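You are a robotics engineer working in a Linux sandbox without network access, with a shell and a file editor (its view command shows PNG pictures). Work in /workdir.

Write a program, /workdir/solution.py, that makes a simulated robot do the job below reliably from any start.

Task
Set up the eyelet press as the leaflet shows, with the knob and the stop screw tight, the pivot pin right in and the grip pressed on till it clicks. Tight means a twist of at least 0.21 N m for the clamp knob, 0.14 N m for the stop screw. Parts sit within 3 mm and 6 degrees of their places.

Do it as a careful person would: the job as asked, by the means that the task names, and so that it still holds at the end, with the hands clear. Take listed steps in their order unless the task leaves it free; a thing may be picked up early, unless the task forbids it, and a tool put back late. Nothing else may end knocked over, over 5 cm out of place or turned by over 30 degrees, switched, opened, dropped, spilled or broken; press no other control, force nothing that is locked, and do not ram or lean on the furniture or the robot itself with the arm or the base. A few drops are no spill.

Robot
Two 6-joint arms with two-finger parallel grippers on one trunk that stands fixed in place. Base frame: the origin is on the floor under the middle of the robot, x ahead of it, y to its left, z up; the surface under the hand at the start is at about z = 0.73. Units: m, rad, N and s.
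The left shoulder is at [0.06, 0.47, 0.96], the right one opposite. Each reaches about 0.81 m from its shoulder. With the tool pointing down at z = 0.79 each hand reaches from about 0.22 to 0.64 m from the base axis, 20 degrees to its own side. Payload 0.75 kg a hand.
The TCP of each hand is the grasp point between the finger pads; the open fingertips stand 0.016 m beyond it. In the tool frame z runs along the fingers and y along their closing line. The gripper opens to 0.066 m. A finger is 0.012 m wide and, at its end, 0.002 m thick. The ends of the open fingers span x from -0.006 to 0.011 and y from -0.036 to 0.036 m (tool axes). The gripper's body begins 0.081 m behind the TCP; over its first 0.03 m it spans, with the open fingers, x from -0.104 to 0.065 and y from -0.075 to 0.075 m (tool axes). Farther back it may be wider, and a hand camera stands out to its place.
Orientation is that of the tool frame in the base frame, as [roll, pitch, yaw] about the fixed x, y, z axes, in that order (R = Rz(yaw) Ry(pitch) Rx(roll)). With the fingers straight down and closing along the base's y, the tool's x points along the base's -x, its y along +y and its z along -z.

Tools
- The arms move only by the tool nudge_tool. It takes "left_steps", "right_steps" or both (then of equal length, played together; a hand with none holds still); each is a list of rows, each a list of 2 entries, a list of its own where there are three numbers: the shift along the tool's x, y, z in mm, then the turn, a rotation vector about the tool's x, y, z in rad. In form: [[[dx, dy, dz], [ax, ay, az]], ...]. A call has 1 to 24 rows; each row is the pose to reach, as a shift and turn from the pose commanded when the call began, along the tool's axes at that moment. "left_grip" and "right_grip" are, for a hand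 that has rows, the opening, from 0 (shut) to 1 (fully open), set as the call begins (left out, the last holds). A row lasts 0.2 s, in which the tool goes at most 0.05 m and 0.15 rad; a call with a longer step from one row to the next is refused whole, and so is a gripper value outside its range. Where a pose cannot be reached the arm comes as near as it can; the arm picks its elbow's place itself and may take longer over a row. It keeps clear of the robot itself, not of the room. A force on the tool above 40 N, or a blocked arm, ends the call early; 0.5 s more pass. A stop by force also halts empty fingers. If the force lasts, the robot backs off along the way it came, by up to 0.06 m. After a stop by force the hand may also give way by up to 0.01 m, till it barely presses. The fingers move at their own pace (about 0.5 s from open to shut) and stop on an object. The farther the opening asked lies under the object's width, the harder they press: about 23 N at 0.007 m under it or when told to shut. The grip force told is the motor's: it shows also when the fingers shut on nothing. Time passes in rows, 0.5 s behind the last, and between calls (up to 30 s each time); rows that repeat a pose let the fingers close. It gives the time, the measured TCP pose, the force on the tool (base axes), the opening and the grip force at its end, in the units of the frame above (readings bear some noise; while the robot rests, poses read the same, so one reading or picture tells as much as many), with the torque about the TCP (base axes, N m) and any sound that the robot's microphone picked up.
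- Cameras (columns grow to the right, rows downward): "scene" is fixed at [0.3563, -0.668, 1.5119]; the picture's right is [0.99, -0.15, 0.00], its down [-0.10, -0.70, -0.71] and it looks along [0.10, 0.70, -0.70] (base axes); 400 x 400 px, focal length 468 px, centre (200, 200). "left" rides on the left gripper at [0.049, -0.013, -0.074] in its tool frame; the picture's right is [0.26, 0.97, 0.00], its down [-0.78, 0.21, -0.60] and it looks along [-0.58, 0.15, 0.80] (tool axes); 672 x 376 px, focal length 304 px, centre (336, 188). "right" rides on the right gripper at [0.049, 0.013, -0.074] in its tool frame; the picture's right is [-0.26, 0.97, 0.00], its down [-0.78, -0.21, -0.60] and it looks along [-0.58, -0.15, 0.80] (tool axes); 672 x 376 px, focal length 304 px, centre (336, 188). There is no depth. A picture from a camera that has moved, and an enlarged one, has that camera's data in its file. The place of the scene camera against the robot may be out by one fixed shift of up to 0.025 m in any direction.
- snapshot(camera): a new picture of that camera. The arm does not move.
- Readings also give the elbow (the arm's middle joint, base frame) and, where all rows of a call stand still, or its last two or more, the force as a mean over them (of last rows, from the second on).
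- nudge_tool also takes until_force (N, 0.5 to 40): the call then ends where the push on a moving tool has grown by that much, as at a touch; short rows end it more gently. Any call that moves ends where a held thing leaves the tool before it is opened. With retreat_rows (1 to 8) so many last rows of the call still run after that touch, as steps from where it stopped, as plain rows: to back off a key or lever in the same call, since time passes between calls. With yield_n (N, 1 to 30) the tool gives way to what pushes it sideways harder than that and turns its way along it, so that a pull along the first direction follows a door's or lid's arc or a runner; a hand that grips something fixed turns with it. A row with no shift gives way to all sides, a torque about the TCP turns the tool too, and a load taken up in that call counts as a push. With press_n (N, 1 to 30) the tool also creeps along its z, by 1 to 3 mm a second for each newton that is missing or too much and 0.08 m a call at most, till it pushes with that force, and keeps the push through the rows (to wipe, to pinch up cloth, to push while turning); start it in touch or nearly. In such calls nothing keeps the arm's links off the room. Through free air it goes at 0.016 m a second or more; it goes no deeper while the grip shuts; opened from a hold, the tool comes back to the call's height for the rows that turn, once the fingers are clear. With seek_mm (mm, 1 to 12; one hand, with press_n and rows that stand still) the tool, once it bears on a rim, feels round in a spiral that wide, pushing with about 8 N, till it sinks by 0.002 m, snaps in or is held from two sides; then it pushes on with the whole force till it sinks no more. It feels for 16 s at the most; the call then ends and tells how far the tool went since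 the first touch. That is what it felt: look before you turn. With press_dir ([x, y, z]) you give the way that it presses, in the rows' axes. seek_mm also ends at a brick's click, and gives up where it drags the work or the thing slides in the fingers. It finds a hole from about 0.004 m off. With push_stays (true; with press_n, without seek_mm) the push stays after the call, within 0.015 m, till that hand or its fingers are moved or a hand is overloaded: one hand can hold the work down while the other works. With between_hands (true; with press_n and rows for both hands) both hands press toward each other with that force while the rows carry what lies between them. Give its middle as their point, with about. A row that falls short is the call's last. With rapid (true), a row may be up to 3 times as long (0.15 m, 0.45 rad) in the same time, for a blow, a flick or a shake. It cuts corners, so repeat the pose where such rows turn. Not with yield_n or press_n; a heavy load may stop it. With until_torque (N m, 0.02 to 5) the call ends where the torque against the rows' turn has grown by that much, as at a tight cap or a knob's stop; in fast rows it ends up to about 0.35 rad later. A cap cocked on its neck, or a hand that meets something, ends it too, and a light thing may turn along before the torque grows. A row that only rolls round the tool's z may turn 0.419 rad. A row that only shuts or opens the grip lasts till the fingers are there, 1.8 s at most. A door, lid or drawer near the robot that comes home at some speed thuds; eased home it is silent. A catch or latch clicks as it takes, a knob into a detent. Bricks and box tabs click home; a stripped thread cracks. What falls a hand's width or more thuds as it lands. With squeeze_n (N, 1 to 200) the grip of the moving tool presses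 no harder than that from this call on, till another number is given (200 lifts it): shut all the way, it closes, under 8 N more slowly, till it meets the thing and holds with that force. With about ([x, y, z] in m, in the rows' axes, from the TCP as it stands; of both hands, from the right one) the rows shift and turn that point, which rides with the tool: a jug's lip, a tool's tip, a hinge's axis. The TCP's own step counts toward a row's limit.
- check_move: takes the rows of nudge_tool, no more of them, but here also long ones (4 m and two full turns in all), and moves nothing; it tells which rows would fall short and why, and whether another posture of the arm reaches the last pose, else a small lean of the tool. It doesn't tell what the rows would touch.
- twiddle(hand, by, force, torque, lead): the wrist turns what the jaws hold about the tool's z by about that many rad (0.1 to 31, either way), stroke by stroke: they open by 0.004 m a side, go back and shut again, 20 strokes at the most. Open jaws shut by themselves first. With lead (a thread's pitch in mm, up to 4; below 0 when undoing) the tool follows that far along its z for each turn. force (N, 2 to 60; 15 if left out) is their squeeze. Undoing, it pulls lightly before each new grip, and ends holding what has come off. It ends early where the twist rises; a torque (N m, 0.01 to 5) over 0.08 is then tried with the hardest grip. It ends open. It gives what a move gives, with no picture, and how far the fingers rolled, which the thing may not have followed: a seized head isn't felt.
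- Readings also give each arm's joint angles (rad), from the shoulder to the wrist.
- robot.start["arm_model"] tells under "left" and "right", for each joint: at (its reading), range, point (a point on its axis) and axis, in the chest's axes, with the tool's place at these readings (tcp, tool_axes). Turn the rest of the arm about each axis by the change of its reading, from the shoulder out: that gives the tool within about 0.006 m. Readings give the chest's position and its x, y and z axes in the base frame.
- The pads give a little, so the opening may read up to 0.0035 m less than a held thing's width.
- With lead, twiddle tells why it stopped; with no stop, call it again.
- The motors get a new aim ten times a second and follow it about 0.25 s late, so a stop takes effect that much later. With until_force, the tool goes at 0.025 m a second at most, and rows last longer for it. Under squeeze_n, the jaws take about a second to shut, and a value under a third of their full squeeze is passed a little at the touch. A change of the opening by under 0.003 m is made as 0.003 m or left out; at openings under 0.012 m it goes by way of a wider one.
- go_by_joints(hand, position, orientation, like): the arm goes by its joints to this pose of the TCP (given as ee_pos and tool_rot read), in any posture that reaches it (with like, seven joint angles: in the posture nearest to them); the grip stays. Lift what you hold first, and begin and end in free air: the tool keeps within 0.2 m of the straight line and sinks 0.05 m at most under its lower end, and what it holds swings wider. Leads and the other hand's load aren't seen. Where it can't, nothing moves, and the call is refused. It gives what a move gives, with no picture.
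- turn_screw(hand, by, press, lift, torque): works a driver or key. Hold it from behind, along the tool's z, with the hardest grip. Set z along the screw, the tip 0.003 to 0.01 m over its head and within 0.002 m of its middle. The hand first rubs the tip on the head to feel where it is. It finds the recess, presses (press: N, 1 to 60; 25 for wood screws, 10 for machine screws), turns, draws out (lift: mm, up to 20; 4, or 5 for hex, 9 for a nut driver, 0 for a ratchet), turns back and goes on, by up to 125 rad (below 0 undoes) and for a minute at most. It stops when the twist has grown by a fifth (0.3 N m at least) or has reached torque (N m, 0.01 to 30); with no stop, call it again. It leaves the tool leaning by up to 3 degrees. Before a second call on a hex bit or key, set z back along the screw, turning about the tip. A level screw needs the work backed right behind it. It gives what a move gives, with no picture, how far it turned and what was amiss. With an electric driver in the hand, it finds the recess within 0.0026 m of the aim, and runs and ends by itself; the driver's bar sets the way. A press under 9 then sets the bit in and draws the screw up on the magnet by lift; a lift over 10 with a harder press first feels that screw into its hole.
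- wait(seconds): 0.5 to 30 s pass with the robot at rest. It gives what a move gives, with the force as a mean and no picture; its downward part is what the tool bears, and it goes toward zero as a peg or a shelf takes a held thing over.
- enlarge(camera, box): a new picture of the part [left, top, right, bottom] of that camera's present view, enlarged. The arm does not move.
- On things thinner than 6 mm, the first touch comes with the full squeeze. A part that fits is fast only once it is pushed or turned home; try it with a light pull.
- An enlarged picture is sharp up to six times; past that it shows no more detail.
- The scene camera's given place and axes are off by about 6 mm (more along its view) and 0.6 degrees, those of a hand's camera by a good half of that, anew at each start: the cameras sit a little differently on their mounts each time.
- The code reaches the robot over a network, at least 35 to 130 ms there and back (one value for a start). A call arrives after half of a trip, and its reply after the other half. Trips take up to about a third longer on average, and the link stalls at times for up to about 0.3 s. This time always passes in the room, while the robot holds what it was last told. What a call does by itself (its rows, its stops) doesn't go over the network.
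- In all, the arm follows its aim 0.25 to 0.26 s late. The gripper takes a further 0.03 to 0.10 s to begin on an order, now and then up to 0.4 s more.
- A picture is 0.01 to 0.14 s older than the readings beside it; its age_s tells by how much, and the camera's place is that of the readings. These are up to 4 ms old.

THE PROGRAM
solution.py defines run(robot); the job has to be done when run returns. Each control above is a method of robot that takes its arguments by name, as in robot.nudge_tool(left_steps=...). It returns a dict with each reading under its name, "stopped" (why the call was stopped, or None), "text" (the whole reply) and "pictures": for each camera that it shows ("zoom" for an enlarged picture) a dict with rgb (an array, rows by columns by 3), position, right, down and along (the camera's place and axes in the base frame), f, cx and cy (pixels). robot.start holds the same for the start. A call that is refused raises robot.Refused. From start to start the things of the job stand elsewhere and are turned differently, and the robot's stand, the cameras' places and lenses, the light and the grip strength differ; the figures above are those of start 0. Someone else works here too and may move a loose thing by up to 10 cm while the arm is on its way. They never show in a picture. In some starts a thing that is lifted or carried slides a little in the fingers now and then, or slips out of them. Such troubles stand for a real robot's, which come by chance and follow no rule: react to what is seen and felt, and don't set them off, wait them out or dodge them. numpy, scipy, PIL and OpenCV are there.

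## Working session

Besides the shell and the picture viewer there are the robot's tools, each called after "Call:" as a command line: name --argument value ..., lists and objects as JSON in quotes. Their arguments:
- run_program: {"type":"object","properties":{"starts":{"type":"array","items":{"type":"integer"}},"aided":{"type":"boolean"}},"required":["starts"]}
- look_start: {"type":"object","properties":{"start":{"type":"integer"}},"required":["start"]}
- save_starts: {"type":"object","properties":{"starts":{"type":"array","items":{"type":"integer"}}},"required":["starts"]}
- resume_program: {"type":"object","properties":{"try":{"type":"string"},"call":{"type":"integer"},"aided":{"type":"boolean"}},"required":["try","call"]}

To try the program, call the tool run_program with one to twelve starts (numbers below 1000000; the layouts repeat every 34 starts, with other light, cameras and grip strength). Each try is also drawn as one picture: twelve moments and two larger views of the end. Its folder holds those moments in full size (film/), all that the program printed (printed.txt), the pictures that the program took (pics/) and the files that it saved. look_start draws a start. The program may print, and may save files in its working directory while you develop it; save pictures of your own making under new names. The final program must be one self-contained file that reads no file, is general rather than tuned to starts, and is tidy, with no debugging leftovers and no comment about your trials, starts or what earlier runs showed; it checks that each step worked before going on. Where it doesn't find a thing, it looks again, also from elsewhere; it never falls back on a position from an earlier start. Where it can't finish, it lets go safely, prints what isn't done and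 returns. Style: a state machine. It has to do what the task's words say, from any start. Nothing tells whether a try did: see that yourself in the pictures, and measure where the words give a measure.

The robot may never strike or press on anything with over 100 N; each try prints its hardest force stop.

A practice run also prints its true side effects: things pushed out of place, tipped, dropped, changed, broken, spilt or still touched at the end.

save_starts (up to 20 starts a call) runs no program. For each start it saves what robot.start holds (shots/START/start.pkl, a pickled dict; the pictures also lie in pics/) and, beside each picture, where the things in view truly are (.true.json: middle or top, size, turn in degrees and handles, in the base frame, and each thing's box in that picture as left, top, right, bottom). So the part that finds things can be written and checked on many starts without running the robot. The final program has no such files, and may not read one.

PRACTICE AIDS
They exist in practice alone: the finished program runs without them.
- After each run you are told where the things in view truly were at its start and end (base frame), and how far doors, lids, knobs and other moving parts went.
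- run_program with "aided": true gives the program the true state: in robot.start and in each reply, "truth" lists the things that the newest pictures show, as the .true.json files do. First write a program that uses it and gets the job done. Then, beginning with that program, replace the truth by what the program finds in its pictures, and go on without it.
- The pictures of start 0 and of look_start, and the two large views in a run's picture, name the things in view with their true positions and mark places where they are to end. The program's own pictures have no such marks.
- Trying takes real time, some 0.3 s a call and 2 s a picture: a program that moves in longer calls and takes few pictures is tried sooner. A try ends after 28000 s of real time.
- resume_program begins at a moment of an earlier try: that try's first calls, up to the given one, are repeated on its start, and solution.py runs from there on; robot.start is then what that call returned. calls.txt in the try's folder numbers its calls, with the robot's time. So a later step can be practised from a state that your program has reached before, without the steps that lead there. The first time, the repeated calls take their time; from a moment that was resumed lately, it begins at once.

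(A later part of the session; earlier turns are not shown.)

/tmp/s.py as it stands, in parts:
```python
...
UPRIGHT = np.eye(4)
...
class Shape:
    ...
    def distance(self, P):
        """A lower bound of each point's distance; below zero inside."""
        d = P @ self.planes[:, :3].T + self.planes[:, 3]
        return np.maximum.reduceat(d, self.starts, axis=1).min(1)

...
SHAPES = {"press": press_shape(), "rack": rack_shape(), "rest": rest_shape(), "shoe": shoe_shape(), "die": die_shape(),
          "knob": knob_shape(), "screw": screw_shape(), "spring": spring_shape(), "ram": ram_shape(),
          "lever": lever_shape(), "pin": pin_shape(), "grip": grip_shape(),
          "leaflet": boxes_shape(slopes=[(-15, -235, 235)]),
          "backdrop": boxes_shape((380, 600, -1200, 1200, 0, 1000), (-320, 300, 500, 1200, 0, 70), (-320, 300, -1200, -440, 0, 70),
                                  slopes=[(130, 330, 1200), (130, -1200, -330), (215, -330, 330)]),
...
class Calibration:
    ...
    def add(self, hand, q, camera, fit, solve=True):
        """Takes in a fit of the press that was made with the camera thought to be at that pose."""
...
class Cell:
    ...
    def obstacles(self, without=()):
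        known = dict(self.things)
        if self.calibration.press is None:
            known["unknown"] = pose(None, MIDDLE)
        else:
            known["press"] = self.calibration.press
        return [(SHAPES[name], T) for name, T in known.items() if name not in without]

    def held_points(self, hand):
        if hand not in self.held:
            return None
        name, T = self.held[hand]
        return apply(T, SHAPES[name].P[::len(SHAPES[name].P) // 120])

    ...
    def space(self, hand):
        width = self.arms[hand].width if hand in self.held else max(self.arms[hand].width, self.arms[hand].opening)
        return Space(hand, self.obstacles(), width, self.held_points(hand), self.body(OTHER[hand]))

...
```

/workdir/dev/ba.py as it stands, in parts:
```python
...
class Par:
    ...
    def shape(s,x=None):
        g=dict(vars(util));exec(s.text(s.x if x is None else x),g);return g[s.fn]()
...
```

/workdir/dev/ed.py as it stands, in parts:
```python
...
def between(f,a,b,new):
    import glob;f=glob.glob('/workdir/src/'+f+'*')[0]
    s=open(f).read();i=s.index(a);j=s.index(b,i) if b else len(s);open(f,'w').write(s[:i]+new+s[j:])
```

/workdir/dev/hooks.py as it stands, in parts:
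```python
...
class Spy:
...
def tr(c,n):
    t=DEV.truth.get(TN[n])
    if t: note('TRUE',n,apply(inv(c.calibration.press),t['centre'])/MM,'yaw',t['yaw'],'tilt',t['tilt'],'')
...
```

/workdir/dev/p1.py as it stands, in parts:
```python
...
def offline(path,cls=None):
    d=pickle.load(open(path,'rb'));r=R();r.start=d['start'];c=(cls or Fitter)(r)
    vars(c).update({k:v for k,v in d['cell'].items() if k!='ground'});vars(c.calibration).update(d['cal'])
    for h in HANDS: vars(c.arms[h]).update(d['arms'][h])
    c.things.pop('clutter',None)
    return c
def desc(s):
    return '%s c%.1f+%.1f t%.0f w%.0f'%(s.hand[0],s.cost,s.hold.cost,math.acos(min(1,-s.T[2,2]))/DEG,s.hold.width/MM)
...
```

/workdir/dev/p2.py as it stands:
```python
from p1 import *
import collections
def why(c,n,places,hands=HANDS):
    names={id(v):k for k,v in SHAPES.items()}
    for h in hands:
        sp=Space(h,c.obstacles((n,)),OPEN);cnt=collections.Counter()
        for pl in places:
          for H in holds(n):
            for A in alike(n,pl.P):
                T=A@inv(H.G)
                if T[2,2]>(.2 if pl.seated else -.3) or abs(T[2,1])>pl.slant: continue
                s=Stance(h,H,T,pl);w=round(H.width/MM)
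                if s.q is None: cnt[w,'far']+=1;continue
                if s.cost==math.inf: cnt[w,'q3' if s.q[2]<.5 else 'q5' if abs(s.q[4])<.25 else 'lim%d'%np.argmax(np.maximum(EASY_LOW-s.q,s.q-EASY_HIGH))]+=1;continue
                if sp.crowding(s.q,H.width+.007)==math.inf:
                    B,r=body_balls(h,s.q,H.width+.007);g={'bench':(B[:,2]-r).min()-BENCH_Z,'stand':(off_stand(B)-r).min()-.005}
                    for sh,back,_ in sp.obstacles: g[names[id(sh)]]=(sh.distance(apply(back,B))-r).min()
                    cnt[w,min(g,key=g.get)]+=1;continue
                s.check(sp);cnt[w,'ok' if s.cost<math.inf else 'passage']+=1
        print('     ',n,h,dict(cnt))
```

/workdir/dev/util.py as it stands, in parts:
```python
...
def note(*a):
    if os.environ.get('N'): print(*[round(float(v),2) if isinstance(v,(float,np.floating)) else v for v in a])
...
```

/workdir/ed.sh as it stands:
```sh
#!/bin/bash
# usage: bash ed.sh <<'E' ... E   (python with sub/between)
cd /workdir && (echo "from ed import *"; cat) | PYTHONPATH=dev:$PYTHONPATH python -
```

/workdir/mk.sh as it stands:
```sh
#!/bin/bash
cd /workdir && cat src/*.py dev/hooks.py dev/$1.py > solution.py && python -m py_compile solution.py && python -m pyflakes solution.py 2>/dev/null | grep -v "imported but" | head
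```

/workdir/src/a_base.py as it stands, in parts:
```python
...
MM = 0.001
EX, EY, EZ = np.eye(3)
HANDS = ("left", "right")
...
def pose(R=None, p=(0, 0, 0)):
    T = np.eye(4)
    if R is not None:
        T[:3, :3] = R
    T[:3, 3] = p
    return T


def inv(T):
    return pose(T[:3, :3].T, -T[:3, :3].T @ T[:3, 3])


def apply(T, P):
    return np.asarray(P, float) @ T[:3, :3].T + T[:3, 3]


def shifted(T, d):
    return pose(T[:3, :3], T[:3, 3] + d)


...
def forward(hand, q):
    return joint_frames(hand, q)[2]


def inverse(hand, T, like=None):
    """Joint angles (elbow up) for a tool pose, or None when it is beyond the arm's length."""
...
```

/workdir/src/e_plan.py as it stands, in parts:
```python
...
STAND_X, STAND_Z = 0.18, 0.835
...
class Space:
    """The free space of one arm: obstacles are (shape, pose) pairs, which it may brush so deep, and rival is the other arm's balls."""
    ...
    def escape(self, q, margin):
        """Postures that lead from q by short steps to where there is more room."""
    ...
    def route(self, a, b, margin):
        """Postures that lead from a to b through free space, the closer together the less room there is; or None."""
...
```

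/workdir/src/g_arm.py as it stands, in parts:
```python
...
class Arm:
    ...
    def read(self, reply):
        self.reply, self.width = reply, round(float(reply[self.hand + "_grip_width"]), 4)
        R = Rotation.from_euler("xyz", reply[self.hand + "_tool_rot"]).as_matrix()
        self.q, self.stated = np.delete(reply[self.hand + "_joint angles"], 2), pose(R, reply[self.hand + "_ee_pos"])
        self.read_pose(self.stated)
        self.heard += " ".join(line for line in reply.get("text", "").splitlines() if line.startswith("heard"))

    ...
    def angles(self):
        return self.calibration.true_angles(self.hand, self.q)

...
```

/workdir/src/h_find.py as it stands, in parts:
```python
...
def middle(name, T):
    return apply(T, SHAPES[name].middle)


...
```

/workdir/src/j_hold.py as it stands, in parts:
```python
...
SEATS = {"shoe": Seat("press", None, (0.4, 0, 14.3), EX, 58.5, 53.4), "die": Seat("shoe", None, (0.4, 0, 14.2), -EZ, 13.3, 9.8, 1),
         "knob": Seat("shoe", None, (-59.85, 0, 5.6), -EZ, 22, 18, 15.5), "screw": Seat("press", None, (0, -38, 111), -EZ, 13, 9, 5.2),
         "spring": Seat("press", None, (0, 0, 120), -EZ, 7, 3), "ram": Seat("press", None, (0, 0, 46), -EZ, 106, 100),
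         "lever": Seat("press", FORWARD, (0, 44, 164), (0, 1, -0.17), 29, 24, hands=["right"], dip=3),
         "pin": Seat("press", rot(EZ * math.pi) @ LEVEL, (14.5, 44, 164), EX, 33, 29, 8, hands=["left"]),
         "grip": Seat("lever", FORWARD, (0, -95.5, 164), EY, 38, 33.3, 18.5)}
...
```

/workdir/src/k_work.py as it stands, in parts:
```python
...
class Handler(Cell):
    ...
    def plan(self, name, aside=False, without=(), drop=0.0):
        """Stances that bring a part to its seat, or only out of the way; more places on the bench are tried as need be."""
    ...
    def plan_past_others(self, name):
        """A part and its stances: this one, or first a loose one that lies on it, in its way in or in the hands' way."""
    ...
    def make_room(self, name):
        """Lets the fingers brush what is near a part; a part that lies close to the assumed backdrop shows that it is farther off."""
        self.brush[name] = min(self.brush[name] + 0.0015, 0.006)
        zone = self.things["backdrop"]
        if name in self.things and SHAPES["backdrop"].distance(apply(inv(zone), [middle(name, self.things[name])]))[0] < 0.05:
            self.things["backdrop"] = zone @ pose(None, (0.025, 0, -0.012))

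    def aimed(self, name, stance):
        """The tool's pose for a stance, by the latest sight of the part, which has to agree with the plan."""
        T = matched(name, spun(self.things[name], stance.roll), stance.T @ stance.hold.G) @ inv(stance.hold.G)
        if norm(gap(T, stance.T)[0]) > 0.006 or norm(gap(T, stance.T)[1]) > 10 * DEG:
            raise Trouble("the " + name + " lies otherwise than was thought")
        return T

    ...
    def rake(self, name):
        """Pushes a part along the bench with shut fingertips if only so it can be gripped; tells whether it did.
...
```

```bash
cd /workdir && grep -n -i -B1 -A6 "leaflet\|backdrop\|clutter" src/c_models.py | head -70; grep -n -A32 "def on_workplace" src/h_find.py | head -80; grep -n -A40 "def leaflet_pose" src/h_find.py | head -60
```

```text
213-def boxes_shape(*boxes, slopes=()):
214:    """Room to keep out of: boxes, and wedges (x, y0, y1) that lean back from a line on the bench as a leaflet does."""
215-    s = Shape()
216-    for box in boxes:
217-        s.slab(rect(*box[:4]), *box[4:])
218-    for x, *span in slopes:
219-        s.slab([(0, x), (275, x + 195), (275, x + 300), (0, x + 300)], *span, ALONG_Y)
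220-    return s.done()
--
226-          "lever": lever_shape(), "pin": pin_shape(), "grip": grip_shape(),
227:          "leaflet": boxes_shape(slopes=[(-15, -235, 235)]),
228:          "backdrop": boxes_shape((380, 600, -1200, 1200, 0, 1000), (-320, 300, 500, 1200, 0, 70), (-320, 300, -1200, -440, 0, 70),
229-                                  slopes=[(130, 330, 1200), (130, -1200, -330), (215, -330, 330)]),
230-          "unknown": boxes_shape((-300, 500, -700, 700, 0, 190), (220, 500, -700, 700, 0, 280)),
231:          "clutter": boxes_shape((-450, 500, -700, 700, 0, 125), slopes=[(70, -700, 700)]),
232-          "palm": boxes_shape((-35, 35, -75, 75, -110, -81), (-35, 35, -35, 35, -220, -100), (-110, -35, -30, 30, -150, -90),
233-                              (35, 68, -28, 28, -97, -68))}
61:def on_workplace(P):
62-    """Which points, in the press's frame, lie on the stretch of bench that belongs to this job."""
63-    return (P[..., 0] > -0.31) & (P[..., 0] < 0.19) & (P[..., 1] > -0.37) & (P[..., 1] < 0.5)
64-
65-
66-def best_of(scored, n):
67-    return [item[1] for item in sorted(scored, key=lambda item: -item[0])[:n]]
68-
69-
70-def lowest(name, T):
71-    return apply(T, np.vstack(SHAPES[name].pieces))[:, 2].min()
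72-
73-
74-def middle(name, T):
75-    return apply(T, SHAPES[name].middle)
76-
77-
78-def lookalikes(name, T):
79-    """A pose and those with nearly the same outline: coils and flutes may lie any way, and only its holes tell the shoe's ends apart."""
80-    return [turned(T, T[:3, 2] * a * DEG, middle(name, T)) for a in {"shoe": (0, 180), **SPINS}.get(name, (0,))]
81-
82-
83-def cocked(T):
84-    """The poses in which the die may have caught on the rim of the hole where it would sit at T."""
85-    ways = [rot(EZ * a * DEG) @ EX for a in range(0, 360, 30)]
86-    return [pose(rot(np.cross(EZ, way) * 33 * DEG), T[:3, 3] + EZ * 0.008 - way * 0.0013) for way in ways]
87-
88-
89-def laid(name, R, spot):
90-    """The pose of a thing that is turned by R and rests on the bench with its middle over a spot."""
91-    T = pose(R, np.r_[spot[:2], 0] - R @ SHAPES[name].middle)
92-    return shifted(T, EZ * (BENCH_Z - lowest(name, T)))
93-
193:def leaflet_pose(views, press):
194-    """Where the leaflet stands: its foot is the longest straight step from the bench to something paler behind the press."""
195-    x, y = np.meshgrid(np.arange(0.05, 0.28, 0.002), np.arange(-0.4, 0.4, 0.01), indexing="ij")
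196-    P, total, seen = apply(press, np.c_[x.ravel(), y.ravel(), np.zeros(x.size)]), np.zeros(x.shape), np.zeros(x.shape)
197-    for view in views:
198-        free, level = view.open_to(P, [(SHAPES["press"], press)], 0.003), np.full(len(P), np.nan)
199-        u, v = np.rint(view.project(P[free])[0]).astype(int).T
200-        level[free] = np.log(view.rgb[v, u, 2] + 6.0)
201-        step = level.reshape(x.shape)[4:] - level.reshape(x.shape)[:-4]
202-        total[2:-2] += np.nan_to_num(np.clip(step, -0.25, 0.25))
203-        seen[2:-2] += np.isfinite(step)
204-    steps, options = total / (seen + 0.3), []
205-    for yaw in np.arange(-20, 21) * DEG:
206-        rows = np.clip(np.arange(len(x))[:, None] - np.rint(y * math.tan(yaw) / 0.002).astype(int), 0, len(x) - 1)
207-        score = cv2.blur(np.take_along_axis(steps, rows, 0), (43, 1), borderType=cv2.BORDER_CONSTANT) - 0.3 * x - 0.005 * np.abs(y)
208-        k = score.argmax()
209-        options.append((score.flat[k], pose(rot(EZ * yaw), (x.flat[k], y.flat[k], 0))))
210-    note("leaflet", max(o[0] for o in options), best_of(options, 1)[0][:3, 3] / MM, heading(best_of(options, 1)[0][:3, 0]) / DEG)
211-    return press @ best_of(options, 1)[0]
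212-
213-
214-def loosened(info, shift, turn):
215-    """What is left of the knowledge of a pose when so much doubt is added."""
216-    return np.linalg.inv(np.linalg.inv(info + spread(0.1, 1.0)) + np.linalg.inv(spread(shift, turn)))
217-
218-
219-def fused(new, old):
220-    """Two fits of one thing made into one, or the new one alone where they disagree."""
221-    difference = np.concatenate(gap(new.T, old.T))
222-    step = np.linalg.solve(new.info + old.info, old.info @ difference)
223-    if step @ new.info @ difference > 60:
224-        return new
225-    return Fit(nudged(new.T, step), new.info + old.info, new.support, new.count)
```

```bash
cd /workdir && grep -n -A48 "^FINGERTIP\|def best_rake" src/j_hold.py | tail -60; grep -n -A32 "def best_grasp" src/j_hold.py
```

```text
47-    """
48-
49-    def __init__(self, G, width, cost=0.0, firm=False, planned=True):
50-        self.G, self.width, self.cost, self.firm = G, width, cost, firm
51-        self.slack, self.least = (0.0, 0.001) if planned else (-0.05, -0.0003)
52-
53-
54-@lru_cache(maxsize=None)
55-def holds(name):
56-    """The ways to pinch a part.
57-
58-    They cost more if the hand's camera misses the leading end or sees it end on, or if a finger comes close to a head.
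59-    """
60-    found = []
61-    for (along, width, cost), lean in itertools.product(PINCHES[name], [*range(-170, 171, 10), *ODD_LEANS.get(name, ())]):
62-        for depth, yaw in itertools.product(DEPTHS.get(name, (7, 11.5)), (0,) if name in TURNED else (0, math.pi)):
63-            R, pinch = tool_axes(yaw, lean * DEG), np.array([0, 0, along], float)
64-            if name == "lever":
65-                R = rot(EZ * 90 * DEG * (width > 13)) @ LEVEL @ R
66-            if name == "shoe":
67-                pinch = np.array([along, 0, 3.5 * math.cos(lean * DEG) + 5.6 * abs(math.sin(lean * DEG)) + 2.9])
68-            G = inv(pose(R, (pinch - R @ (2.2, 0, depth)) * MM))
69-            balls = hand_balls("left", round(width) + 2)
70-            centres, radii = apply(inv(G), balls[:, :3]), balls[:, 3] - 0.0025 * (balls[:, 3] > 0.0025)
71-            clear, well_clear = ((SHAPES[name].distance(centres + EZ * d) > radii).all() for d in (0, 0.0025))
72-            if clear and (name in TURNED or abs(lean) <= 70):
73-                tip = apply(inv(CAMERA["left"]), G[:3, 3] + G[:3, 0] * 0.02 * (name == "shoe"))
74-                aspect = math.acos(abs(unit(PINCH - CAMERA["left"][:3, 3]) @ G[:3, 2])) / DEG
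75-                blind = 4 * (abs(tip[1]) > 0.55 * tip[2]) + np.interp(aspect, (12, 25), (END_ON.get(name, 5), 0))
76-                ideal = 70 if name in ("pin", "grip") else 0
77-                awkward = 2 * (not well_clear) + 0.2 * (depth - 7) + ((abs(lean) - ideal) / 70) ** 2
78-                if blind < 12:
79-                    found.append(Hold(G, width * MM, cost + blind + awkward, cost == 0 and depth == 7 and abs(lean) <= 70))
80-    return found
81-
82-
83-def flipped(T):
84-    """The spring's pose, end for end."""
85-    return T @ pose(rot(EX * math.pi), (0, 0, 0.026))
86-
87-
88-def alike(name, T, step=15):
--
259:def best_rake(name, P, shift, spaces):
260-    """The easiest stance from which shut fingertips can push a part that lies at P along the bench by a shift."""
261-    shape, options = SHAPES[name], []
262-    line = np.r_[middle(name, P)[:2], lowest(name, P) + 0.0055] - np.outer(np.arange(0, 0.12, 0.002), unit(shift))
263-    behind = line[np.flatnonzero(shape.distance(apply(inv(P), line)) < RAKE_RUN_UP)[-1]]
264-    place, hold = Place(P, [shift + unit(shift) * RAKE_RUN_UP]), Hold(None, 0)
265-    for hand, space in spaces.items():
266-        whole = copy.copy(space)
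267-        whole.obstacles = space.obstacles + [(shape, inv(P), middle(name, P))]
268-        for yaw, tilt, roll in itertools.product(range(0, 360, 15), range(10, 71, 10), range(0, 360, 30)):
269-            R = tool_axes(yaw * DEG, tilt * DEG) @ rot(EZ * roll * DEG)
270-            stance = Stance(hand, hold, pose(R, behind - R @ FINGERTIP), place)
271-            if stance.cost < min([20] + [-score for score, _ in options]):
272-                stance.cost += stance.passage(whole, np.outer((0, 0.015, 0.035), -R[:, 2]), 0) + 100 * norm(behind - line[0])
273-                stance.cost += stance.passage(space, np.outer((0.3, 0.6, 1), place.exits[0]), 0)
274-                options += [(-stance.cost, stance)] * bool(stance.cost < math.inf)
275-    return next(iter(best_of(options, 1)), None)
253:def best_grasp(name, P, exits, spaces):
254-    """The cost and the stance of the easiest way to grip a part that is at P, or none."""
255-    cost, chain = cheapest_chain(name, [Place(P, exits, slant=0.78, goal=goal) for goal in (False, True)], spaces)
256-    return cost, next(iter(chain), None)
257-
258-
259-def best_rake(name, P, shift, spaces):
260-    """The easiest stance from which shut fingertips can push a part that lies at P along the bench by a shift."""
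261-    shape, options = SHAPES[name], []
262-    line = np.r_[middle(name, P)[:2], lowest(name, P) + 0.0055] - np.outer(np.arange(0, 0.12, 0.002), unit(shift))
263-    behind = line[np.flatnonzero(shape.distance(apply(inv(P), line)) < RAKE_RUN_UP)[-1]]
264-    place, hold = Place(P, [shift + unit(shift) * RAKE_RUN_UP]), Hold(None, 0)
265-    for hand, space in spaces.items():
266-        whole = copy.copy(space)
267-        whole.obstacles = space.obstacles + [(shape, inv(P), middle(name, P))]
268-        for yaw, tilt, roll in itertools.product(range(0, 360, 15), range(10, 71, 10), range(0, 360, 30)):
269-            R = tool_axes(yaw * DEG, tilt * DEG) @ rot(EZ * roll * DEG)
270-            stance = Stance(hand, hold, pose(R, behind - R @ FINGERTIP), place)
271-            if stance.cost < min([20] + [-score for score, _ in options]):
272-                stance.cost += stance.passage(whole, np.outer((0, 0.015, 0.035), -R[:, 2]), 0) + 100 * norm(behind - line[0])
273-                stance.cost += stance.passage(space, np.outer((0.3, 0.6, 1), place.exits[0]), 0)
274-                options += [(-stance.cost, stance)] * bool(stance.cost < math.inf)
275-    return next(iter(best_of(options, 1)), None)
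```

```bash
cd /workdir && bash ed.sh <<'E'
sub('e_','''    """The free space of one arm: obstacles are (shape, pose) pairs, which it may brush so deep, and rival is the other arm's balls."""
''','''    """The free space of one arm: obstacles are (shape, pose) pairs, which it may brush so deep, and rival is the other arm's balls.

    Routes keep the tool, as seen from above, on the negative side of each line (a, b, c) of the fence.
    """
''')
sub('e_','''        self.obstacles = [(shape, inv(T), apply(T, shape.middle)) for shape, T in obstacles]

    def room''','''        self.obstacles, self.fence = [(shape, inv(T), apply(T, shape.middle)) for shape, T in obstacles], np.zeros((0, 3))

    def room''')
sub('e_','''    def passable(self, a, b, margin):
        n = int(np.abs((b - a) * [0.6, 0.6, 0.5, 0.2, 0.25, 0.12]).sum() / 0.015) + 2
        order = sorted(range(1, n), key=lambda i: -(i & -i))
        return all(self.room(a + (b - a) * i / n) > margin for i in order)
''','''    def trespass(self, q):
        return self.fence @ np.r_[forward(self.hand, q)[:2, 3], 1] if len(self.fence) else np.zeros(0)

    def free(self, q, margin):
        return (self.trespass(q) < 0.01).all() and self.room(q) > margin

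    def passable(self, a, b, margin):
        n = int(np.abs((b - a) * [0.6, 0.6, 0.5, 0.2, 0.25, 0.12]).sum() / 0.015) + 2
        order = sorted(range(1, n), key=lambda i: -(i & -i))
        return all(self.free(a + (b - a) * i / n, margin) for i in order)
''')
sub('e_','''    def route(self, a, b, margin):
        """Postures that lead from a to b through free space, the closer together the less room there is; or None."""
        out, back = self.escape(a, margin), self.escape(b, margin)
''','''    def route(self, a, b, margin, fence=()):
        """Postures that lead from a to b through free space, the closer together the less room there is; or None."""
        out, back = self.escape(a, margin), self.escape(b, margin)
        self.fence = np.reshape(fence, (-1, 3)).astype(float)
        self.fence[:, 2] -= np.maximum(np.maximum(self.trespass(out[-1]), self.trespass(back[-1])), 0)
''')
sub('e_','''        if between is None:
            return None
        path = [a]''','''        if between is None:
            note("no route", len(fence))
            return self.route(a, b, margin) if len(fence) else None
        path = [a]''')
sub('e_','''            if self.room(tip) > margin and self.passable(branch[-1], tip, margin):''','''            if self.free(tip, margin) and self.passable(branch[-1], tip, margin):''')
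sub('i_','''    def travel(self, hand, q, margin=0.025):''','''    def fence(self):
        """Lines beyond which a part that slips would land on the stand, against the leaflet or off the workplace."""
        press, leaflet = self.calibration.press, self.things["leaflet"]
        edges = [(UPRIGHT, -EX, -STAND_X - 0.07), (leaflet, EX, -0.07), (press, EY, 0.42), (press, -EY, 0.32)]
        return [np.r_[(T[:3, :3] @ way)[:2], way @ inv(T)[:3, 3] - reach] for T, way, reach in edges]

    def travel(self, hand, q, margin=0.025):''')
sub('i_','''        path = None if q is None else self.space(hand).route(arm.angles(), q, margin)
''','''        path = None if q is None else self.space(hand).route(arm.angles(), q, margin, self.fence() if hand in self.held else ())
''')
E
grep -n "\.route(" src/*.py; cat dev/q8.py; cat dev/p1.py
```

```text
src/e_plan.py:159:            return self.route(a, b, margin) if len(fence) else None
src/i_sight.py:68:        path = None if q is None else self.space(hand).route(arm.angles(), q, margin, self.fence() if hand in self.held else ())
from p2 import *
def walk(c,tag):
    t0=time.time();out=[]
    for n in 'shoe die knob screw spring ram lever grip'.split():
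        for _ in range(12):
            m,ch=c.plan_past_others(n)
            if not ch:
                out.append('%s:NONE'%n)
                if c.brush[n]>.002:
                    def ap(hand,T,out,o): raise StopIteration
                    c.approach=ap;got=[]
                    globals()['note']=lambda *a: got.append(a)
                    import p1,util;util.note=globals()['note']
                    try: c.rake(n)
                    except StopIteration:
                        s=[a for a in got if a[0]=='rake'][0][3]*MM;c.things[n]=shifted(c.things[n],s-unit(s)*.007);out.append('rake%s'%np.round(s[:2]/MM));continue
                if c.brush[n]>=.006: out.append('FAIL');break
                c.make_room(n);continue
            if len(ch)>2 or m!=n or max(s.cost for s in ch)>8 or ch[0].hold.cost>6: out.append('%s:%s'%(m,' '.join('%s%.0f+%.0f'%(s.hand[0],s.cost,s.hold.cost) for s in ch)))
            c.things[m]=ch[-1].place.P
            if m==n: break
        for p in [n]+['pin']*(n=='lever'):
            if p=='pin':
                ch=c.plan(p)
                if len(ch)!=2: out.append('pin:%d'%len(ch))
            c.things[p]=c.calibration.press@SEATS[p].T;c.placed.add(p)
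    print(tag,'%.0fs'%(time.time()-t0),' | '.join(out),flush=True)
if __name__=='__main__':
    for r in sys.argv[1:]: walk(offline('../runs/'+r+'/state_sur.pkl',Job),r)
from util import *
class R: pass
def offline(path,cls=None):
    d=pickle.load(open(path,'rb'));r=R();r.start=d['start'];c=(cls or Fitter)(r)
    vars(c).update({k:v for k,v in d['cell'].items() if k!='ground'});vars(c.calibration).update(d['cal'])
    for h in HANDS: vars(c.arms[h]).update(d['arms'][h])
    c.things.pop('clutter',None)
    return c
def desc(s):
    return '%s c%.1f+%.1f t%.0f w%.0f'%(s.hand[0],s.cost,s.hold.cost,math.acos(min(1,-s.T[2,2]))/DEG,s.hold.width/MM)
if __name__=='__main__':
  for path in sys.argv[1:]:
    c=offline(path+'/state_sur.pkl');print(path[-12:],c.calibration.press[:2,3],round(heading(c.calibration.press[:3,0])/DEG))
    for n in 'shoe die knob screw spring ram pin lever grip'.split():
        t=time.time();ch=c.plan(n)
        if len(ch)!=2 or max(s.cost+s.hold.cost for s in ch)>float(os.environ.get('C',0)): print('  ',n,'%.0fs'%(time.time()-t),' | '.join(desc(s) for s in ch))
        c.things[n]=c.calibration.press@SEATS[n].T;c.placed.add(n)
```

```bash
cd /workdir && ./mk.sh t10 && cat > dev/r1.py <<'E'
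from p2 import *
for r in sys.argv[1:]:
    c=offline('../runs/'+r+'/state_sur.pkl',Job);out=[]
    for n in 'shoe die knob screw spring ram pin lever grip'.split():
        ch=c.plan(n)
        for s,t in zip(ch[::2],ch[1::2]):
            h=s.hand;T=c.things.pop(n,None);c.held[h]=(n,s.hold.G);c.arms[h].width
            a=inverse(h,shifted(s.T,s.place.exits[-1]));b=inverse(h,shifted(t.T,t.place.exits[-1]))
            res=[]
            for f in ((),c.fence()):
                sp=Space(h,c.obstacles(),s.hold.width,c.held_points(h),None);t0=time.time();p=sp.route(a,b,.025,f);dt=time.time()-t0
                if p is None: res.append('none');continue
                sp.fence=np.array(c.fence());tr=np.array([sp.trespass(q) for q in p]).max(0)
                res.append((len(p),int(tr.argmax()),round(tr.max()/MM),round(dt,1)))
            if res[0]=='none' or res[0][:3]!=res[1][:3] or res[1][2]>10: out.append('%s %s'%(n,res))
            del c.held[h]
        c.things[n]=c.calibration.press@SEATS[n].T;c.placed.add(n)
    print(r,' | '.join(out),flush=True)
E
cd dev && ls -d ../runs/066* && (timeout 550 python r1.py 066_start23 066_start21 066_start22 066_start31 & timeout 550 python r1.py 066_start43 066_start55 066_start61 066_start65; wait)
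```

```text
../runs/066_start21
../runs/066_start22
../runs/066_start23
../runs/066_start31
../runs/066_start43
../runs/066_start55
../runs/066_start56
../runs/066_start57
../runs/066_start61
../runs/066_start65
066_start23 shoe [(55, 1, 96, 0.5), (77, 1, 23, 0.6)] | lever [(32, 1, 44, 0.3), (34, 1, 8, 0.8)]
066_start43 shoe [(48, 0, 27, 0.3), (64, 0, 1, 0.8)] | die [(46, 1, 75, 1.0), (61, 1, -28, 0.9)]
066_start21 
066_start55 
066_start22 die [(79, 0, 15, 0.6), (79, 0, 15, 0.6)] | knob [(55, 1, 107, 0.2), (55, 1, 107, 0.2)] | screw [(44, 1, 51, 0.4), (55, 0, 3, 0.6)] | ram [(61, 1, 69, 0.2), (62, 1, 26, 0.3)]
066_start61 
066_start31 
066_start65 
```

```bash
cd /workdir && bash ed.sh <<'E'
between('k_','    def make_room(self, name):','    def aimed(self','''    def make_room(self, name):
        """Lets the fingers brush what is near a part, and gives up some of the safety margin of a zone to which it lies close."""
        for zone, step in (("backdrop", (0.025, 0, -0.012)), ("leaflet", (0.004 * (self.brush[name] < 0.006), 0, 0))):
            if name in self.things and SHAPES[zone].distance(apply(inv(self.things[zone]), [middle(name, self.things[name])]))[0] < 0.05:
                self.things[zone] = self.things[zone] @ pose(None, step)
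        self.brush[name] = min(self.brush[name] + 0.0015, 0.006)

''')
E
grep -n -A8 "def make_room" src/k_work.py; ./mk.sh t10; cd dev; cat q7.py; timeout 500 python q7.py 066_start23 shoe end r
```

```text
143:    def make_room(self, name):
144-        """Lets the fingers brush what is near a part, and gives up some of the safety margin of a zone to which it lies close."""
145-        for zone, step in (("backdrop", (0.025, 0, -0.012)), ("leaflet", (0.004 * (self.brush[name] < 0.006), 0, 0))):
146-            if name in self.things and SHAPES[zone].distance(apply(inv(self.things[zone]), [middle(name, self.things[name])]))[0] < 0.05:
147-                self.things[zone] = self.things[zone] @ pose(None, step)
148-        self.brush[name] = min(self.brush[name] + 0.0015, 0.006)
149-
150-    def aimed(self, name, stance):
151-        """The tool's pose for a stance, by the latest sight of the part, which has to agree with the plan."""
from p2 import *
c=offline(sys.argv[1]+'/state_%s.pkl'%sys.argv[3],Job);n=sys.argv[2]
for p in list(SEATS)[:list(SEATS).index(n)]:
    c.things[p]=c.calibration.press@SEATS[p].T;c.placed.add(p)
c.brush.clear()
for b in (0,.0015,.003,.0045):
    c.brush[n]=b;t=time.time();m,ch=c.plan_past_others(n);print(b,m,'%.0fs'%(time.time()-t),' | '.join(desc(s) for s in ch))
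    if ch and len(sys.argv)<5: break
if len(sys.argv)>4:
    def ap(*a): raise SystemExit('approach after %.0f s'%(time.time()-t))
    c.brush[n]=.003;c.approach=ap;t=time.time();print(c.rake(n),time.time()-t)Traceback (most recent call last):
  File "/workdir/dev/q7.py", line 2, in <module>
    c=offline(sys.argv[1]+'/state_%s.pkl'%sys.argv[3],Job);n=sys.argv[2]
  File "/workdir/dev/p1.py", line 4, in offline
    d=pickle.load(open(path,'rb'));r=R();r.start=d['start'];c=(cls or Fitter)(r)
                  ~~~~^^^^^^^^^^^
FileNotFoundError: [Errno 2] No such file or directory: '066_start23/state_end.pkl'
```

```bash
cd /workdir/dev && cat > q7.py <<'E'
from p2 import *
c=offline('../runs/'+sys.argv[1]+'/state_%s.pkl'%sys.argv[3],Job);n=sys.argv[2]
for p in list(SEATS)[:list(SEATS).index(n)]:
    c.things[p]=c.calibration.press@SEATS[p].T;c.placed.add(p)
c.brush.clear()
print('in leaflet frame',apply(inv(c.things['leaflet']),apply(c.things[n],SHAPES[n].P)).max(0)/MM)
for k in range(6):
    t=time.time();m,ch=c.plan_past_others(n);print(c.brush[n],m,'%.0fs'%(time.time()-t),' | '.join(desc(s) for s in ch))
    if ch and len(sys.argv)<5: break
    c.make_room(n)
if len(sys.argv)>4:
    def ap(*a): raise SystemExit('approach after %.0f s'%(time.time()-t))
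    c.approach=ap;t=time.time();print(c.rake(n),time.time()-t)
E
timeout 500 python q7.py 066_start23 shoe end r
```

```text
in leaflet frame [  1.09 -19.38   9.28]
0 shoe 4s 
0.0015 shoe 4s 
0.003 shoe 4s 
0.0045000000000000005 shoe 4s 
0.006 shoe 1s l c5.4+1.4 t30 w30 | l c3.8+1.4 t30 w30
0.006 shoe 1s l c5.4+1.4 t30 w30 | l c3.8+1.4 t30 w30
False 0.6344327926635742
```

```bash
cd /workdir && tail -3 runs/066_start23/calls.txt | cut -c1-150; wc -l runs/066_start23/calls.txt; cat dev/t10.py | head -60
```

```text
139 309.0 s enlarge
140 344.4 s nudge_tool
141 347.5 s nudge_tool
141 runs/066_start23/calls.txt
def verdict(c):
    B=inv(c.calibration.press);out=[]
    for n in SEATS:
        t=DEV.truth.get(TN[n])
        if t: out.append('%s %s'%(n,np.round((apply(B,t['centre'])-middle(n,SEATS[n].T))/MM).astype(int)))
    note('VERDICT',*out)
class DevJob(Job):
    def fetching(self):
        if not hasattr(self,'dumped'): self.dumped=1;dump(self,'sur',DEV.truth)
        return Job.fetching(self)
    def checking(self):
        n=self.part
        try: return Job.checking(self)
        finally: tr(self,n)
def run(robot):
    robot=Spy(robot);c=DEV.cell=DevJob(robot)
    try: c.run()
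    except Exception: note(traceback.format_exc());print('CRASH')
    verdict(c);note('END t',c.arms['left'].reply['time_s'],dict(c.troubles));dump(c,'end',DEV.truth);pickle.dump(DEV.moves,open('moves.pkl','wb'))
```

Call:
resume_program --try "066_start23" --call 141 --aided true

```text
start 23: the program ran to its end; ended at 650 s after 118 calls; force stops 0; side effects: none; picture: runs/067_start23/film.png
truly, at the start (base frame, m): die shoe middle [0.523, 0.155, 0.735], turned 173.0 degrees; return spring middle [0.275, 0.124, 0.743], turned 5.0 degrees; press ram middle [0.375, 0.523, 0.797], turned -56.0 degrees; press lever middle [0.37, -0.057, 0.762], turned 154.0 degrees; pivot pin middle [0.289, -0.013, 0.755], turned -81.0 degrees; clamp knob middle [0.368, 0.352, 0.744], turned 15.0 degrees; stop screw middle [0.326, 0.462, 0.754], turned -86.0 degrees; lever grip middle [0.309, -0.116, 0.759], turned -81.0 degrees; lever rest middle [0.331, -0.067, 0.742], turned -81.0 degrees
truly, at the end (base frame, m): die shoe middle [0.567, 0.203, 0.735], turned -175.0 degrees; eyelet die middle [0.444, 0.232, 0.756], turned 30.0 degrees; return spring middle [0.451, 0.374, 0.743], turned 9.0 degrees; press ram middle [0.375, 0.523, 0.797], turned -56.0 degrees; press lever middle [0.37, -0.057, 0.762], turned 154.0 degrees; clamp knob middle [0.368, 0.352, 0.744], turned 15.0 degrees; stop screw middle [0.326, 0.462, 0.754], turned -86.0 degrees; lever grip middle [0.309, -0.116, 0.759], turned -81.0 degrees; brake ring middle [0.293, 0.693, 0.751], turned -75.0 degrees; small parts board middle [0.26, 0.71, 0.741], turned -75.0 degrees; tooling rack middle [0.339, 0.465, 0.752], turned -56.0 degrees
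Trouble while fitting the shoe: 'right'
Not fitted, or not confirmed: shoe, die, knob, screw, spring, ram, lever, pin, grip
```

```bash
cd /workdir && grep -n "start" dev/hooks.py | head; python - <<'E'
s=open('/workdir/dev/t10.py').read()
s=s.replace("    robot=Spy(robot);c=","    for h in HANDS:\n        if h not in robot.start['pictures']: robot.start['pictures'][h]=robot.snapshot(camera=h)['pictures'][h]\n    robot=Spy(robot);c=")
open('/workdir/dev/t10.py','w').write(s)
E
./mk.sh t10; grep -n 'start\[' src/*.py | cut -c1-170
```

```text
19:        if k in('start','Refused'): return a
29:                ex=[l for l in r['text'].split('\n') if not l.startswith(('time_s','left_','right_','chest','left joints','right joints','stops so far','stopped in'))]
36:    d=dict(cell={k:v for k,v in vars(cell).items() if k not in('arms','calibration','robot','stances','stance','pickups','booked')},cal=vars(cell.calibration),arms={h:{k:v for k,v in vars(a).items() if k not in('robot','calibration','reply','held','arms')} for h,a in cell.arms.items()},extra=extra if not isinstance(extra,Stance) else dict(vars(extra),hold=vars(extra.hold)),calls=DEV.calls,start=r.start)
41:    d=pickle.load(open(path,'rb'));robot.r.start=d['start'];cell=cls(robot)
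47:def start_no(): return int(os.getcwd().split('start')[1].split('_')[0])
65:    robot=Spy(robot);now=robot.start
src/i_sight.py:94:            lens = self.robot.start["pictures"][hand]
src/m_secure.py:36:        straight = astray < 0.003 and norm(swing(start[:3, 2], fit.T[:3, 2])) < 6 * DEG
src/m_secure.py:38:        note("seated", name, merit(fit), fit.count, max(f.support for f, _ in fits[:5]), len(fits), off / MM, swing(start[:3, 2], fit.T[:3, 2]) / DEG, 
```

Call:
resume_program --try "066_start23" --call 141 --aided true

```text
start 23: the program ran to its end; ended at 2473 s after 769 calls; force stops 2, the hardest at 40 N; side effects: none; picture: runs/068_start23/film.png
truly, at the start (base frame, m): die shoe middle [0.523, 0.155, 0.735], turned 173.0 degrees; return spring middle [0.275, 0.124, 0.743], turned 5.0 degrees; press ram middle [0.375, 0.523, 0.797], turned -56.0 degrees; press lever middle [0.37, -0.057, 0.762], turned 154.0 degrees; pivot pin middle [0.289, -0.013, 0.755], turned -81.0 degrees; clamp knob middle [0.368, 0.352, 0.744], turned 15.0 degrees; stop screw middle [0.326, 0.462, 0.754], turned -86.0 degrees; lever grip middle [0.309, -0.116, 0.759], turned -81.0 degrees; lever rest middle [0.331, -0.067, 0.742], turned -81.0 degrees
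truly, at the end (base frame, m): die shoe middle [0.396, 0.157, 0.749], turned -76.0 degrees; eyelet die middle [0.429, 0.165, 0.756], turned -155.0 degrees; return spring middle [0.429, 0.165, 0.863], turned -26.0 degrees; press ram middle [0.429, 0.165, 0.831], turned -150.0 degrees; press lever middle [0.438, 0.127, 0.894], turned 108.0 degrees; pivot pin middle [0.408, 0.205, 0.894], turned -75.0 degrees; clamp knob middle [0.37, 0.15, 0.755], turned 170.0 degrees; stop screw middle [0.438, 0.128, 0.858], turned -121.0 degrees; lever grip middle [0.46, 0.041, 0.893], turned 16.0 degrees; brake ring middle [0.293, 0.693, 0.751], turned -75.0 degrees; small parts board middle [0.26, 0.71, 0.741], turned -75.0 degrees; tooling rack middle [0.34, 0.465, 0.752], turned -56.0 degrees
Trouble while fitting the shoe: there is no way to handle the shoe
The press is set up.
```

```bash
cd /workdir && cat ov.sh rg.sh | head -20; W=120 bash ov.sh 068 23 | head -40
```

```text
for d in runs/$1_start${2:-*}; do echo "== $d"; grep -E "TROUBLE|TEXT|Trace|Error|VERDICT|END|DUMP|STOPPED" $d/log.txt | grep -v "torque grew" | cut -c1-${W:-170} | sed 's/  */ /g; s/\[ /[/g' | awk '{k=$0; sub(/^\[[0-9]+\] /,"",k); if(k==p){n++} else {if(n>0)print "   (x" n+1 ")"; n=0; print}; p=k} END{if(n>0)print "   (x" n+1 ")"}'; done
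# rg.sh run start from to : log lines between call numbers
awk -v a=$3 -v b=$4 '{n=substr($1,2)+0; if(n>=a&&n<=b)print}' runs/$1_start$2/log.txt | sed "s/  */ /g; s/\[ /[/g; s/ \]/]/g; s/{'foot_top_z': //" | grep -vE "${X:-record| press | near |STATE| ways }" | grep -E "${G:-.}" | cut -c1-${W:-150}
== runs/068_start23
[96] DUMP sur real 121 robot 92
[96] TROUBLE there is no way to handle the shoe 
   (x4)
[321] STOPPED nudge_tool stopped in row 8 (left hand): the force on the tool passed its limit at 40 N (the readings are 
[680] STOPPED nudge_tool stopped in row 4 (right hand): the force on the tool passed its limit at 40 N (the readings are
[680] TEXT ['heard: snap']
[767] VERDICT shoe [-4 6 -1] die [-4 6 -1] knob [-4 6 -1] screw [-3 6 -1] spring [-3 6 -1] ram [-3 6 -1] lever [-4
[767] END t 2444.0 {'shoe': 4.25, 'die': 0.25, 'knob': 0.25, 'screw': 0.25, 'spring': 0.25, 'ram': 0.25, 'lever': 1.0, '
[767] DUMP end real 1301 robot 1162
```

```bash
cd /workdir && W=150 bash rg.sh 068 23 305 330; echo; W=150 bash rg.sh 068 23 668 686; cat src/m_secure.py | sed -n 48,150p
```

```text
[305] stroke 1.14 28 28 26.6 0.262 0.24 [4.2, -7.4, -5.6]
[309] stroke 0.85 28 28 26.2 0.2 0.18 [1.0, -4.3, -1.1]
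[313] stroke 0.558 28 28 26.6 0.155 0.11 [7.2, -10.1, -9.9]
[317] stroke 0.267 28 28 26.6 0.571 0.54 [4.1, -8.5, -4.9]
[321] STOPPED nudge_tool stopped in row 8 (left hand): the force on the tool passed its limit at 40 N (the readings are from after the stop); the comm
[323] stroke 0 27 28 25.5 0.125 0.13 [2.0, -2.8, 0.0]

[669] inspect grip 0.688 351 [0.23 0.04 -0.01] [-0.02 -0.44 -0.12] 20.6
[671] inspect grip 0.814 266 [1.91 0.07 -0.95] [-0.03 -1.66 -0.22] 20.6
[671] gauge swing 0.782 132 0.232
[671] drift [0.18 -1.09 -1.18] off [-1.34 -0.01 2.15]
[675] step 28.8 0 29.1 [-0.25 0.01 0.94]
[676] step 22.7 0 23.6 [0.37 -0.01 0.49]
[677] step 16.5 0 16.7 [0.97 -0.04 0.17]
[678] step 0 4 1.09 [1.19 -0.04 1.32]
[679] step 0 8 0.987 [1.29 -0.05 0.51]
[680] STOPPED nudge_tool stopped in row 4 (right hand): the force on the tool passed its limit at 40 N (the readings are from after the stop); the com
[680] TEXT ['heard: snap']
[682] step 0 11 0.517 [0.45 -0.02 0.11]
        """
        seat, radius = SEATS[name], SHAPES[name].radius
        place = self.frame(name) @ seat.T
        spot = apply(place, {"shoe": (-0.05, 0, 0.012), "grip": -EZ * 0.01}.get(name, EZ * PINCHES[name][0][0] * MM))
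        for eye in [eye for eye in (hand, OTHER[hand], hand) if eye != self.steadying]:
            views = []
            self.park(OTHER[eye])
            for side in [EZ] * (name in ("lever", "grip")) + [self.broadside(eye, name, spot)]:
                if self.visit(eye, spot, 0.18 + radius / 2, side + self.rng.normal(size=3) * 0.1, without=SEATS, room=0.025):
                    pair = [self.look(eye), self.look(eye, middle(name, place), radius + 0.025)]
                    views += pair if self.sight_press(eye, pair) else []
            framed = views and (seat.host == "press" or self.fit_seated(eye, seat.host, views, 0.4))
            if framed and self.fit_seated(eye, name, views, 0.54, within):
                return True
        return False

    def stroke(self, sweep, height, squeeze):
        """Grips a head, turns it through a sweep, opens and turns back; tells the turns made and the twist felt at their end."""
        hand, arm = sweep[0].hand, self.arms[sweep[0].hand]
        path = arm.postures([shifted(stance.T, EZ * height) for stance in sweep])
        arm.opening = 0
        stopped = arm.follow(path[1:], pace=1, free=False, push=-EZ, squeeze_n=squeeze)
        reached = int(np.argmin([norm(q - arm.angles()) for q in path]))
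        twist = (arm.reply[hand + "_torque"] + np.cross(gap(sweep[0].place.P, arm.tool())[0], arm.reply[hand + "_ft_force"]))[2]
        note("stroke", height / MM, reached, len(path) - 1, arm.width / MM, twist, arm.reply[hand + "_torque"][2], arm.reply[hand + "_ft_force"])
        if abs(arm.width - sweep[0].hold.width) > 0.005:
            raise Trouble("the fingers missed the head that they were to turn")
        arm.opening = sweep[0].opening
        arm.follow(path[max(reached - 1, 0)::-1], pace=1, squeeze_n=200)
        return reached / (len(path) - 1) * (len(sweep) - 1) * NOTCH / 360, math.inf if stopped else twist

    def tighten(self, name):
        """Runs a thread down with a grip that slips before it strips; tells whether the twist grew by as much as is asked."""
        sweep = best_sweep(name, self.calibration.press @ SEATS[name].T, self.spaces(name))
        if not sweep:
            raise Trouble("there is no way to turn the " + name)
        hand, arm, height = sweep[0].hand, self.arms[sweep[0].hand], self.shortfall(name)
        height = THREAD if height > THREAD - 0.002 else height
        T = shifted(sweep[0].T, EZ * height)
        sweep[0].opening = sweep[0].hold.width + 0.012
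        self.approach(hand, T, -T[:3, 2] * 0.04, sweep[0].opening)
        self.sight_press(hand, [self.look(hand)])
        arm.settle(T, PINCH, 0.001)
        loose, felt = [0.1], 0
        while height > (-0.3 if felt > 1 else -1.5) * PITCH:
            turns, twist = self.stroke(sweep, max(height, 0), 22 if height > PITCH else 30)
            height -= max(turns, 0.05) * PITCH
            if height > PITCH:
                loose.append(twist)
            else:
                felt += twist - np.median(loose) > TWISTS[name]
            if twist == math.inf and height < 0.3 * PITCH:
                break
        self.withdraw(hand)
        return felt > 0

    def engage(self, stance):
        """Brings shut fingertips right behind a part that is to be pressed home, or grips it."""
        hand, arm, out = stance.hand, self.arms[stance.hand], stance.place.exits[0]
        if stance.hold.width:
            self.approach(hand, stance.T, stance.back * 0.05, stance.opening)
            self.sight_press(hand, [self.look(hand)])
            arm.settle(stance.T, PINCH, (0.0015, 0.0006, 0.001))
            arm.grip(0)
        else:
            self.approach(hand, stance.T, out, 0)
            arm.settle(shifted(stance.T, unit(out) * 0.003), limit=0.001)

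    def poke(self, name, forces):
        """Presses a part home, harder and harder; tells whether it clicked. With no room behind it, the shoe is gripped for this."""
        P, way = self.things[name], -(self.things[name] @ REARS[name])[:3, 2]
        stance = best_poke(name, P, self.spaces(name))
        if name == "shoe" and (stance is None or P[0, 3] < STAND_X + 0.215):
            stance = best_grasp(name, P, [way * self.shortfall(name)], self.spaces(name, *self.placed & {"die"}))[1] or stance
        if stance is None:
            self.make_room(name)
            return False
        self.engage(stance)
        arm, T = self.arms[stance.hand], shifted(stance.T, way * self.shortfall(name))
        aim, arm.heard = T, ""
        for force in forces:
            stopped = arm.line(aim, free=False, pace=0.003, push=way * force)
            stray = gap(arm.tool(), T)[0]
            note("poke", force, -stray @ self.calibration.press[:3, :3] / MM, np.array(arm.reply[stance.hand + "_ft_force"]) @ self.calibration.press[:3, :3])
            if stopped or arm.clicked() or norm(stray) > 0.007:
                break
            aim = shifted(aim, stray - way * (stray @ way))
        arm.relax()
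        self.withdraw(stance.hand)
        return arm.clicked()

    def straighten(self):
        """Swings the lever straight by shutting the fingers lightly round the place where the grip belongs."""
        stance = best_grasp("grip", shifted(self.things["grip"], self.sway()), [], self.spaces("grip"))[1]
        if stance is None:
            raise Trouble("there is no way to straighten the lever")
        hand, arm, T = stance.hand, self.arms[stance.hand], stance.T
        self.approach(hand, T, stance.back * 0.05, 0.05)
        self.sight_press(hand, [self.look(hand)])
        arm.settle(T, PINCH, (0.0007, 0.002, 0.001))
        note("straighten", self.sway() @ self.calibration.press[:3, :3] / MM, (inv(T) @ arm.tool())[:3, 3] / MM, T[2, 1])
        arm.grip(0, 10)
        self.withdraw(hand)
```

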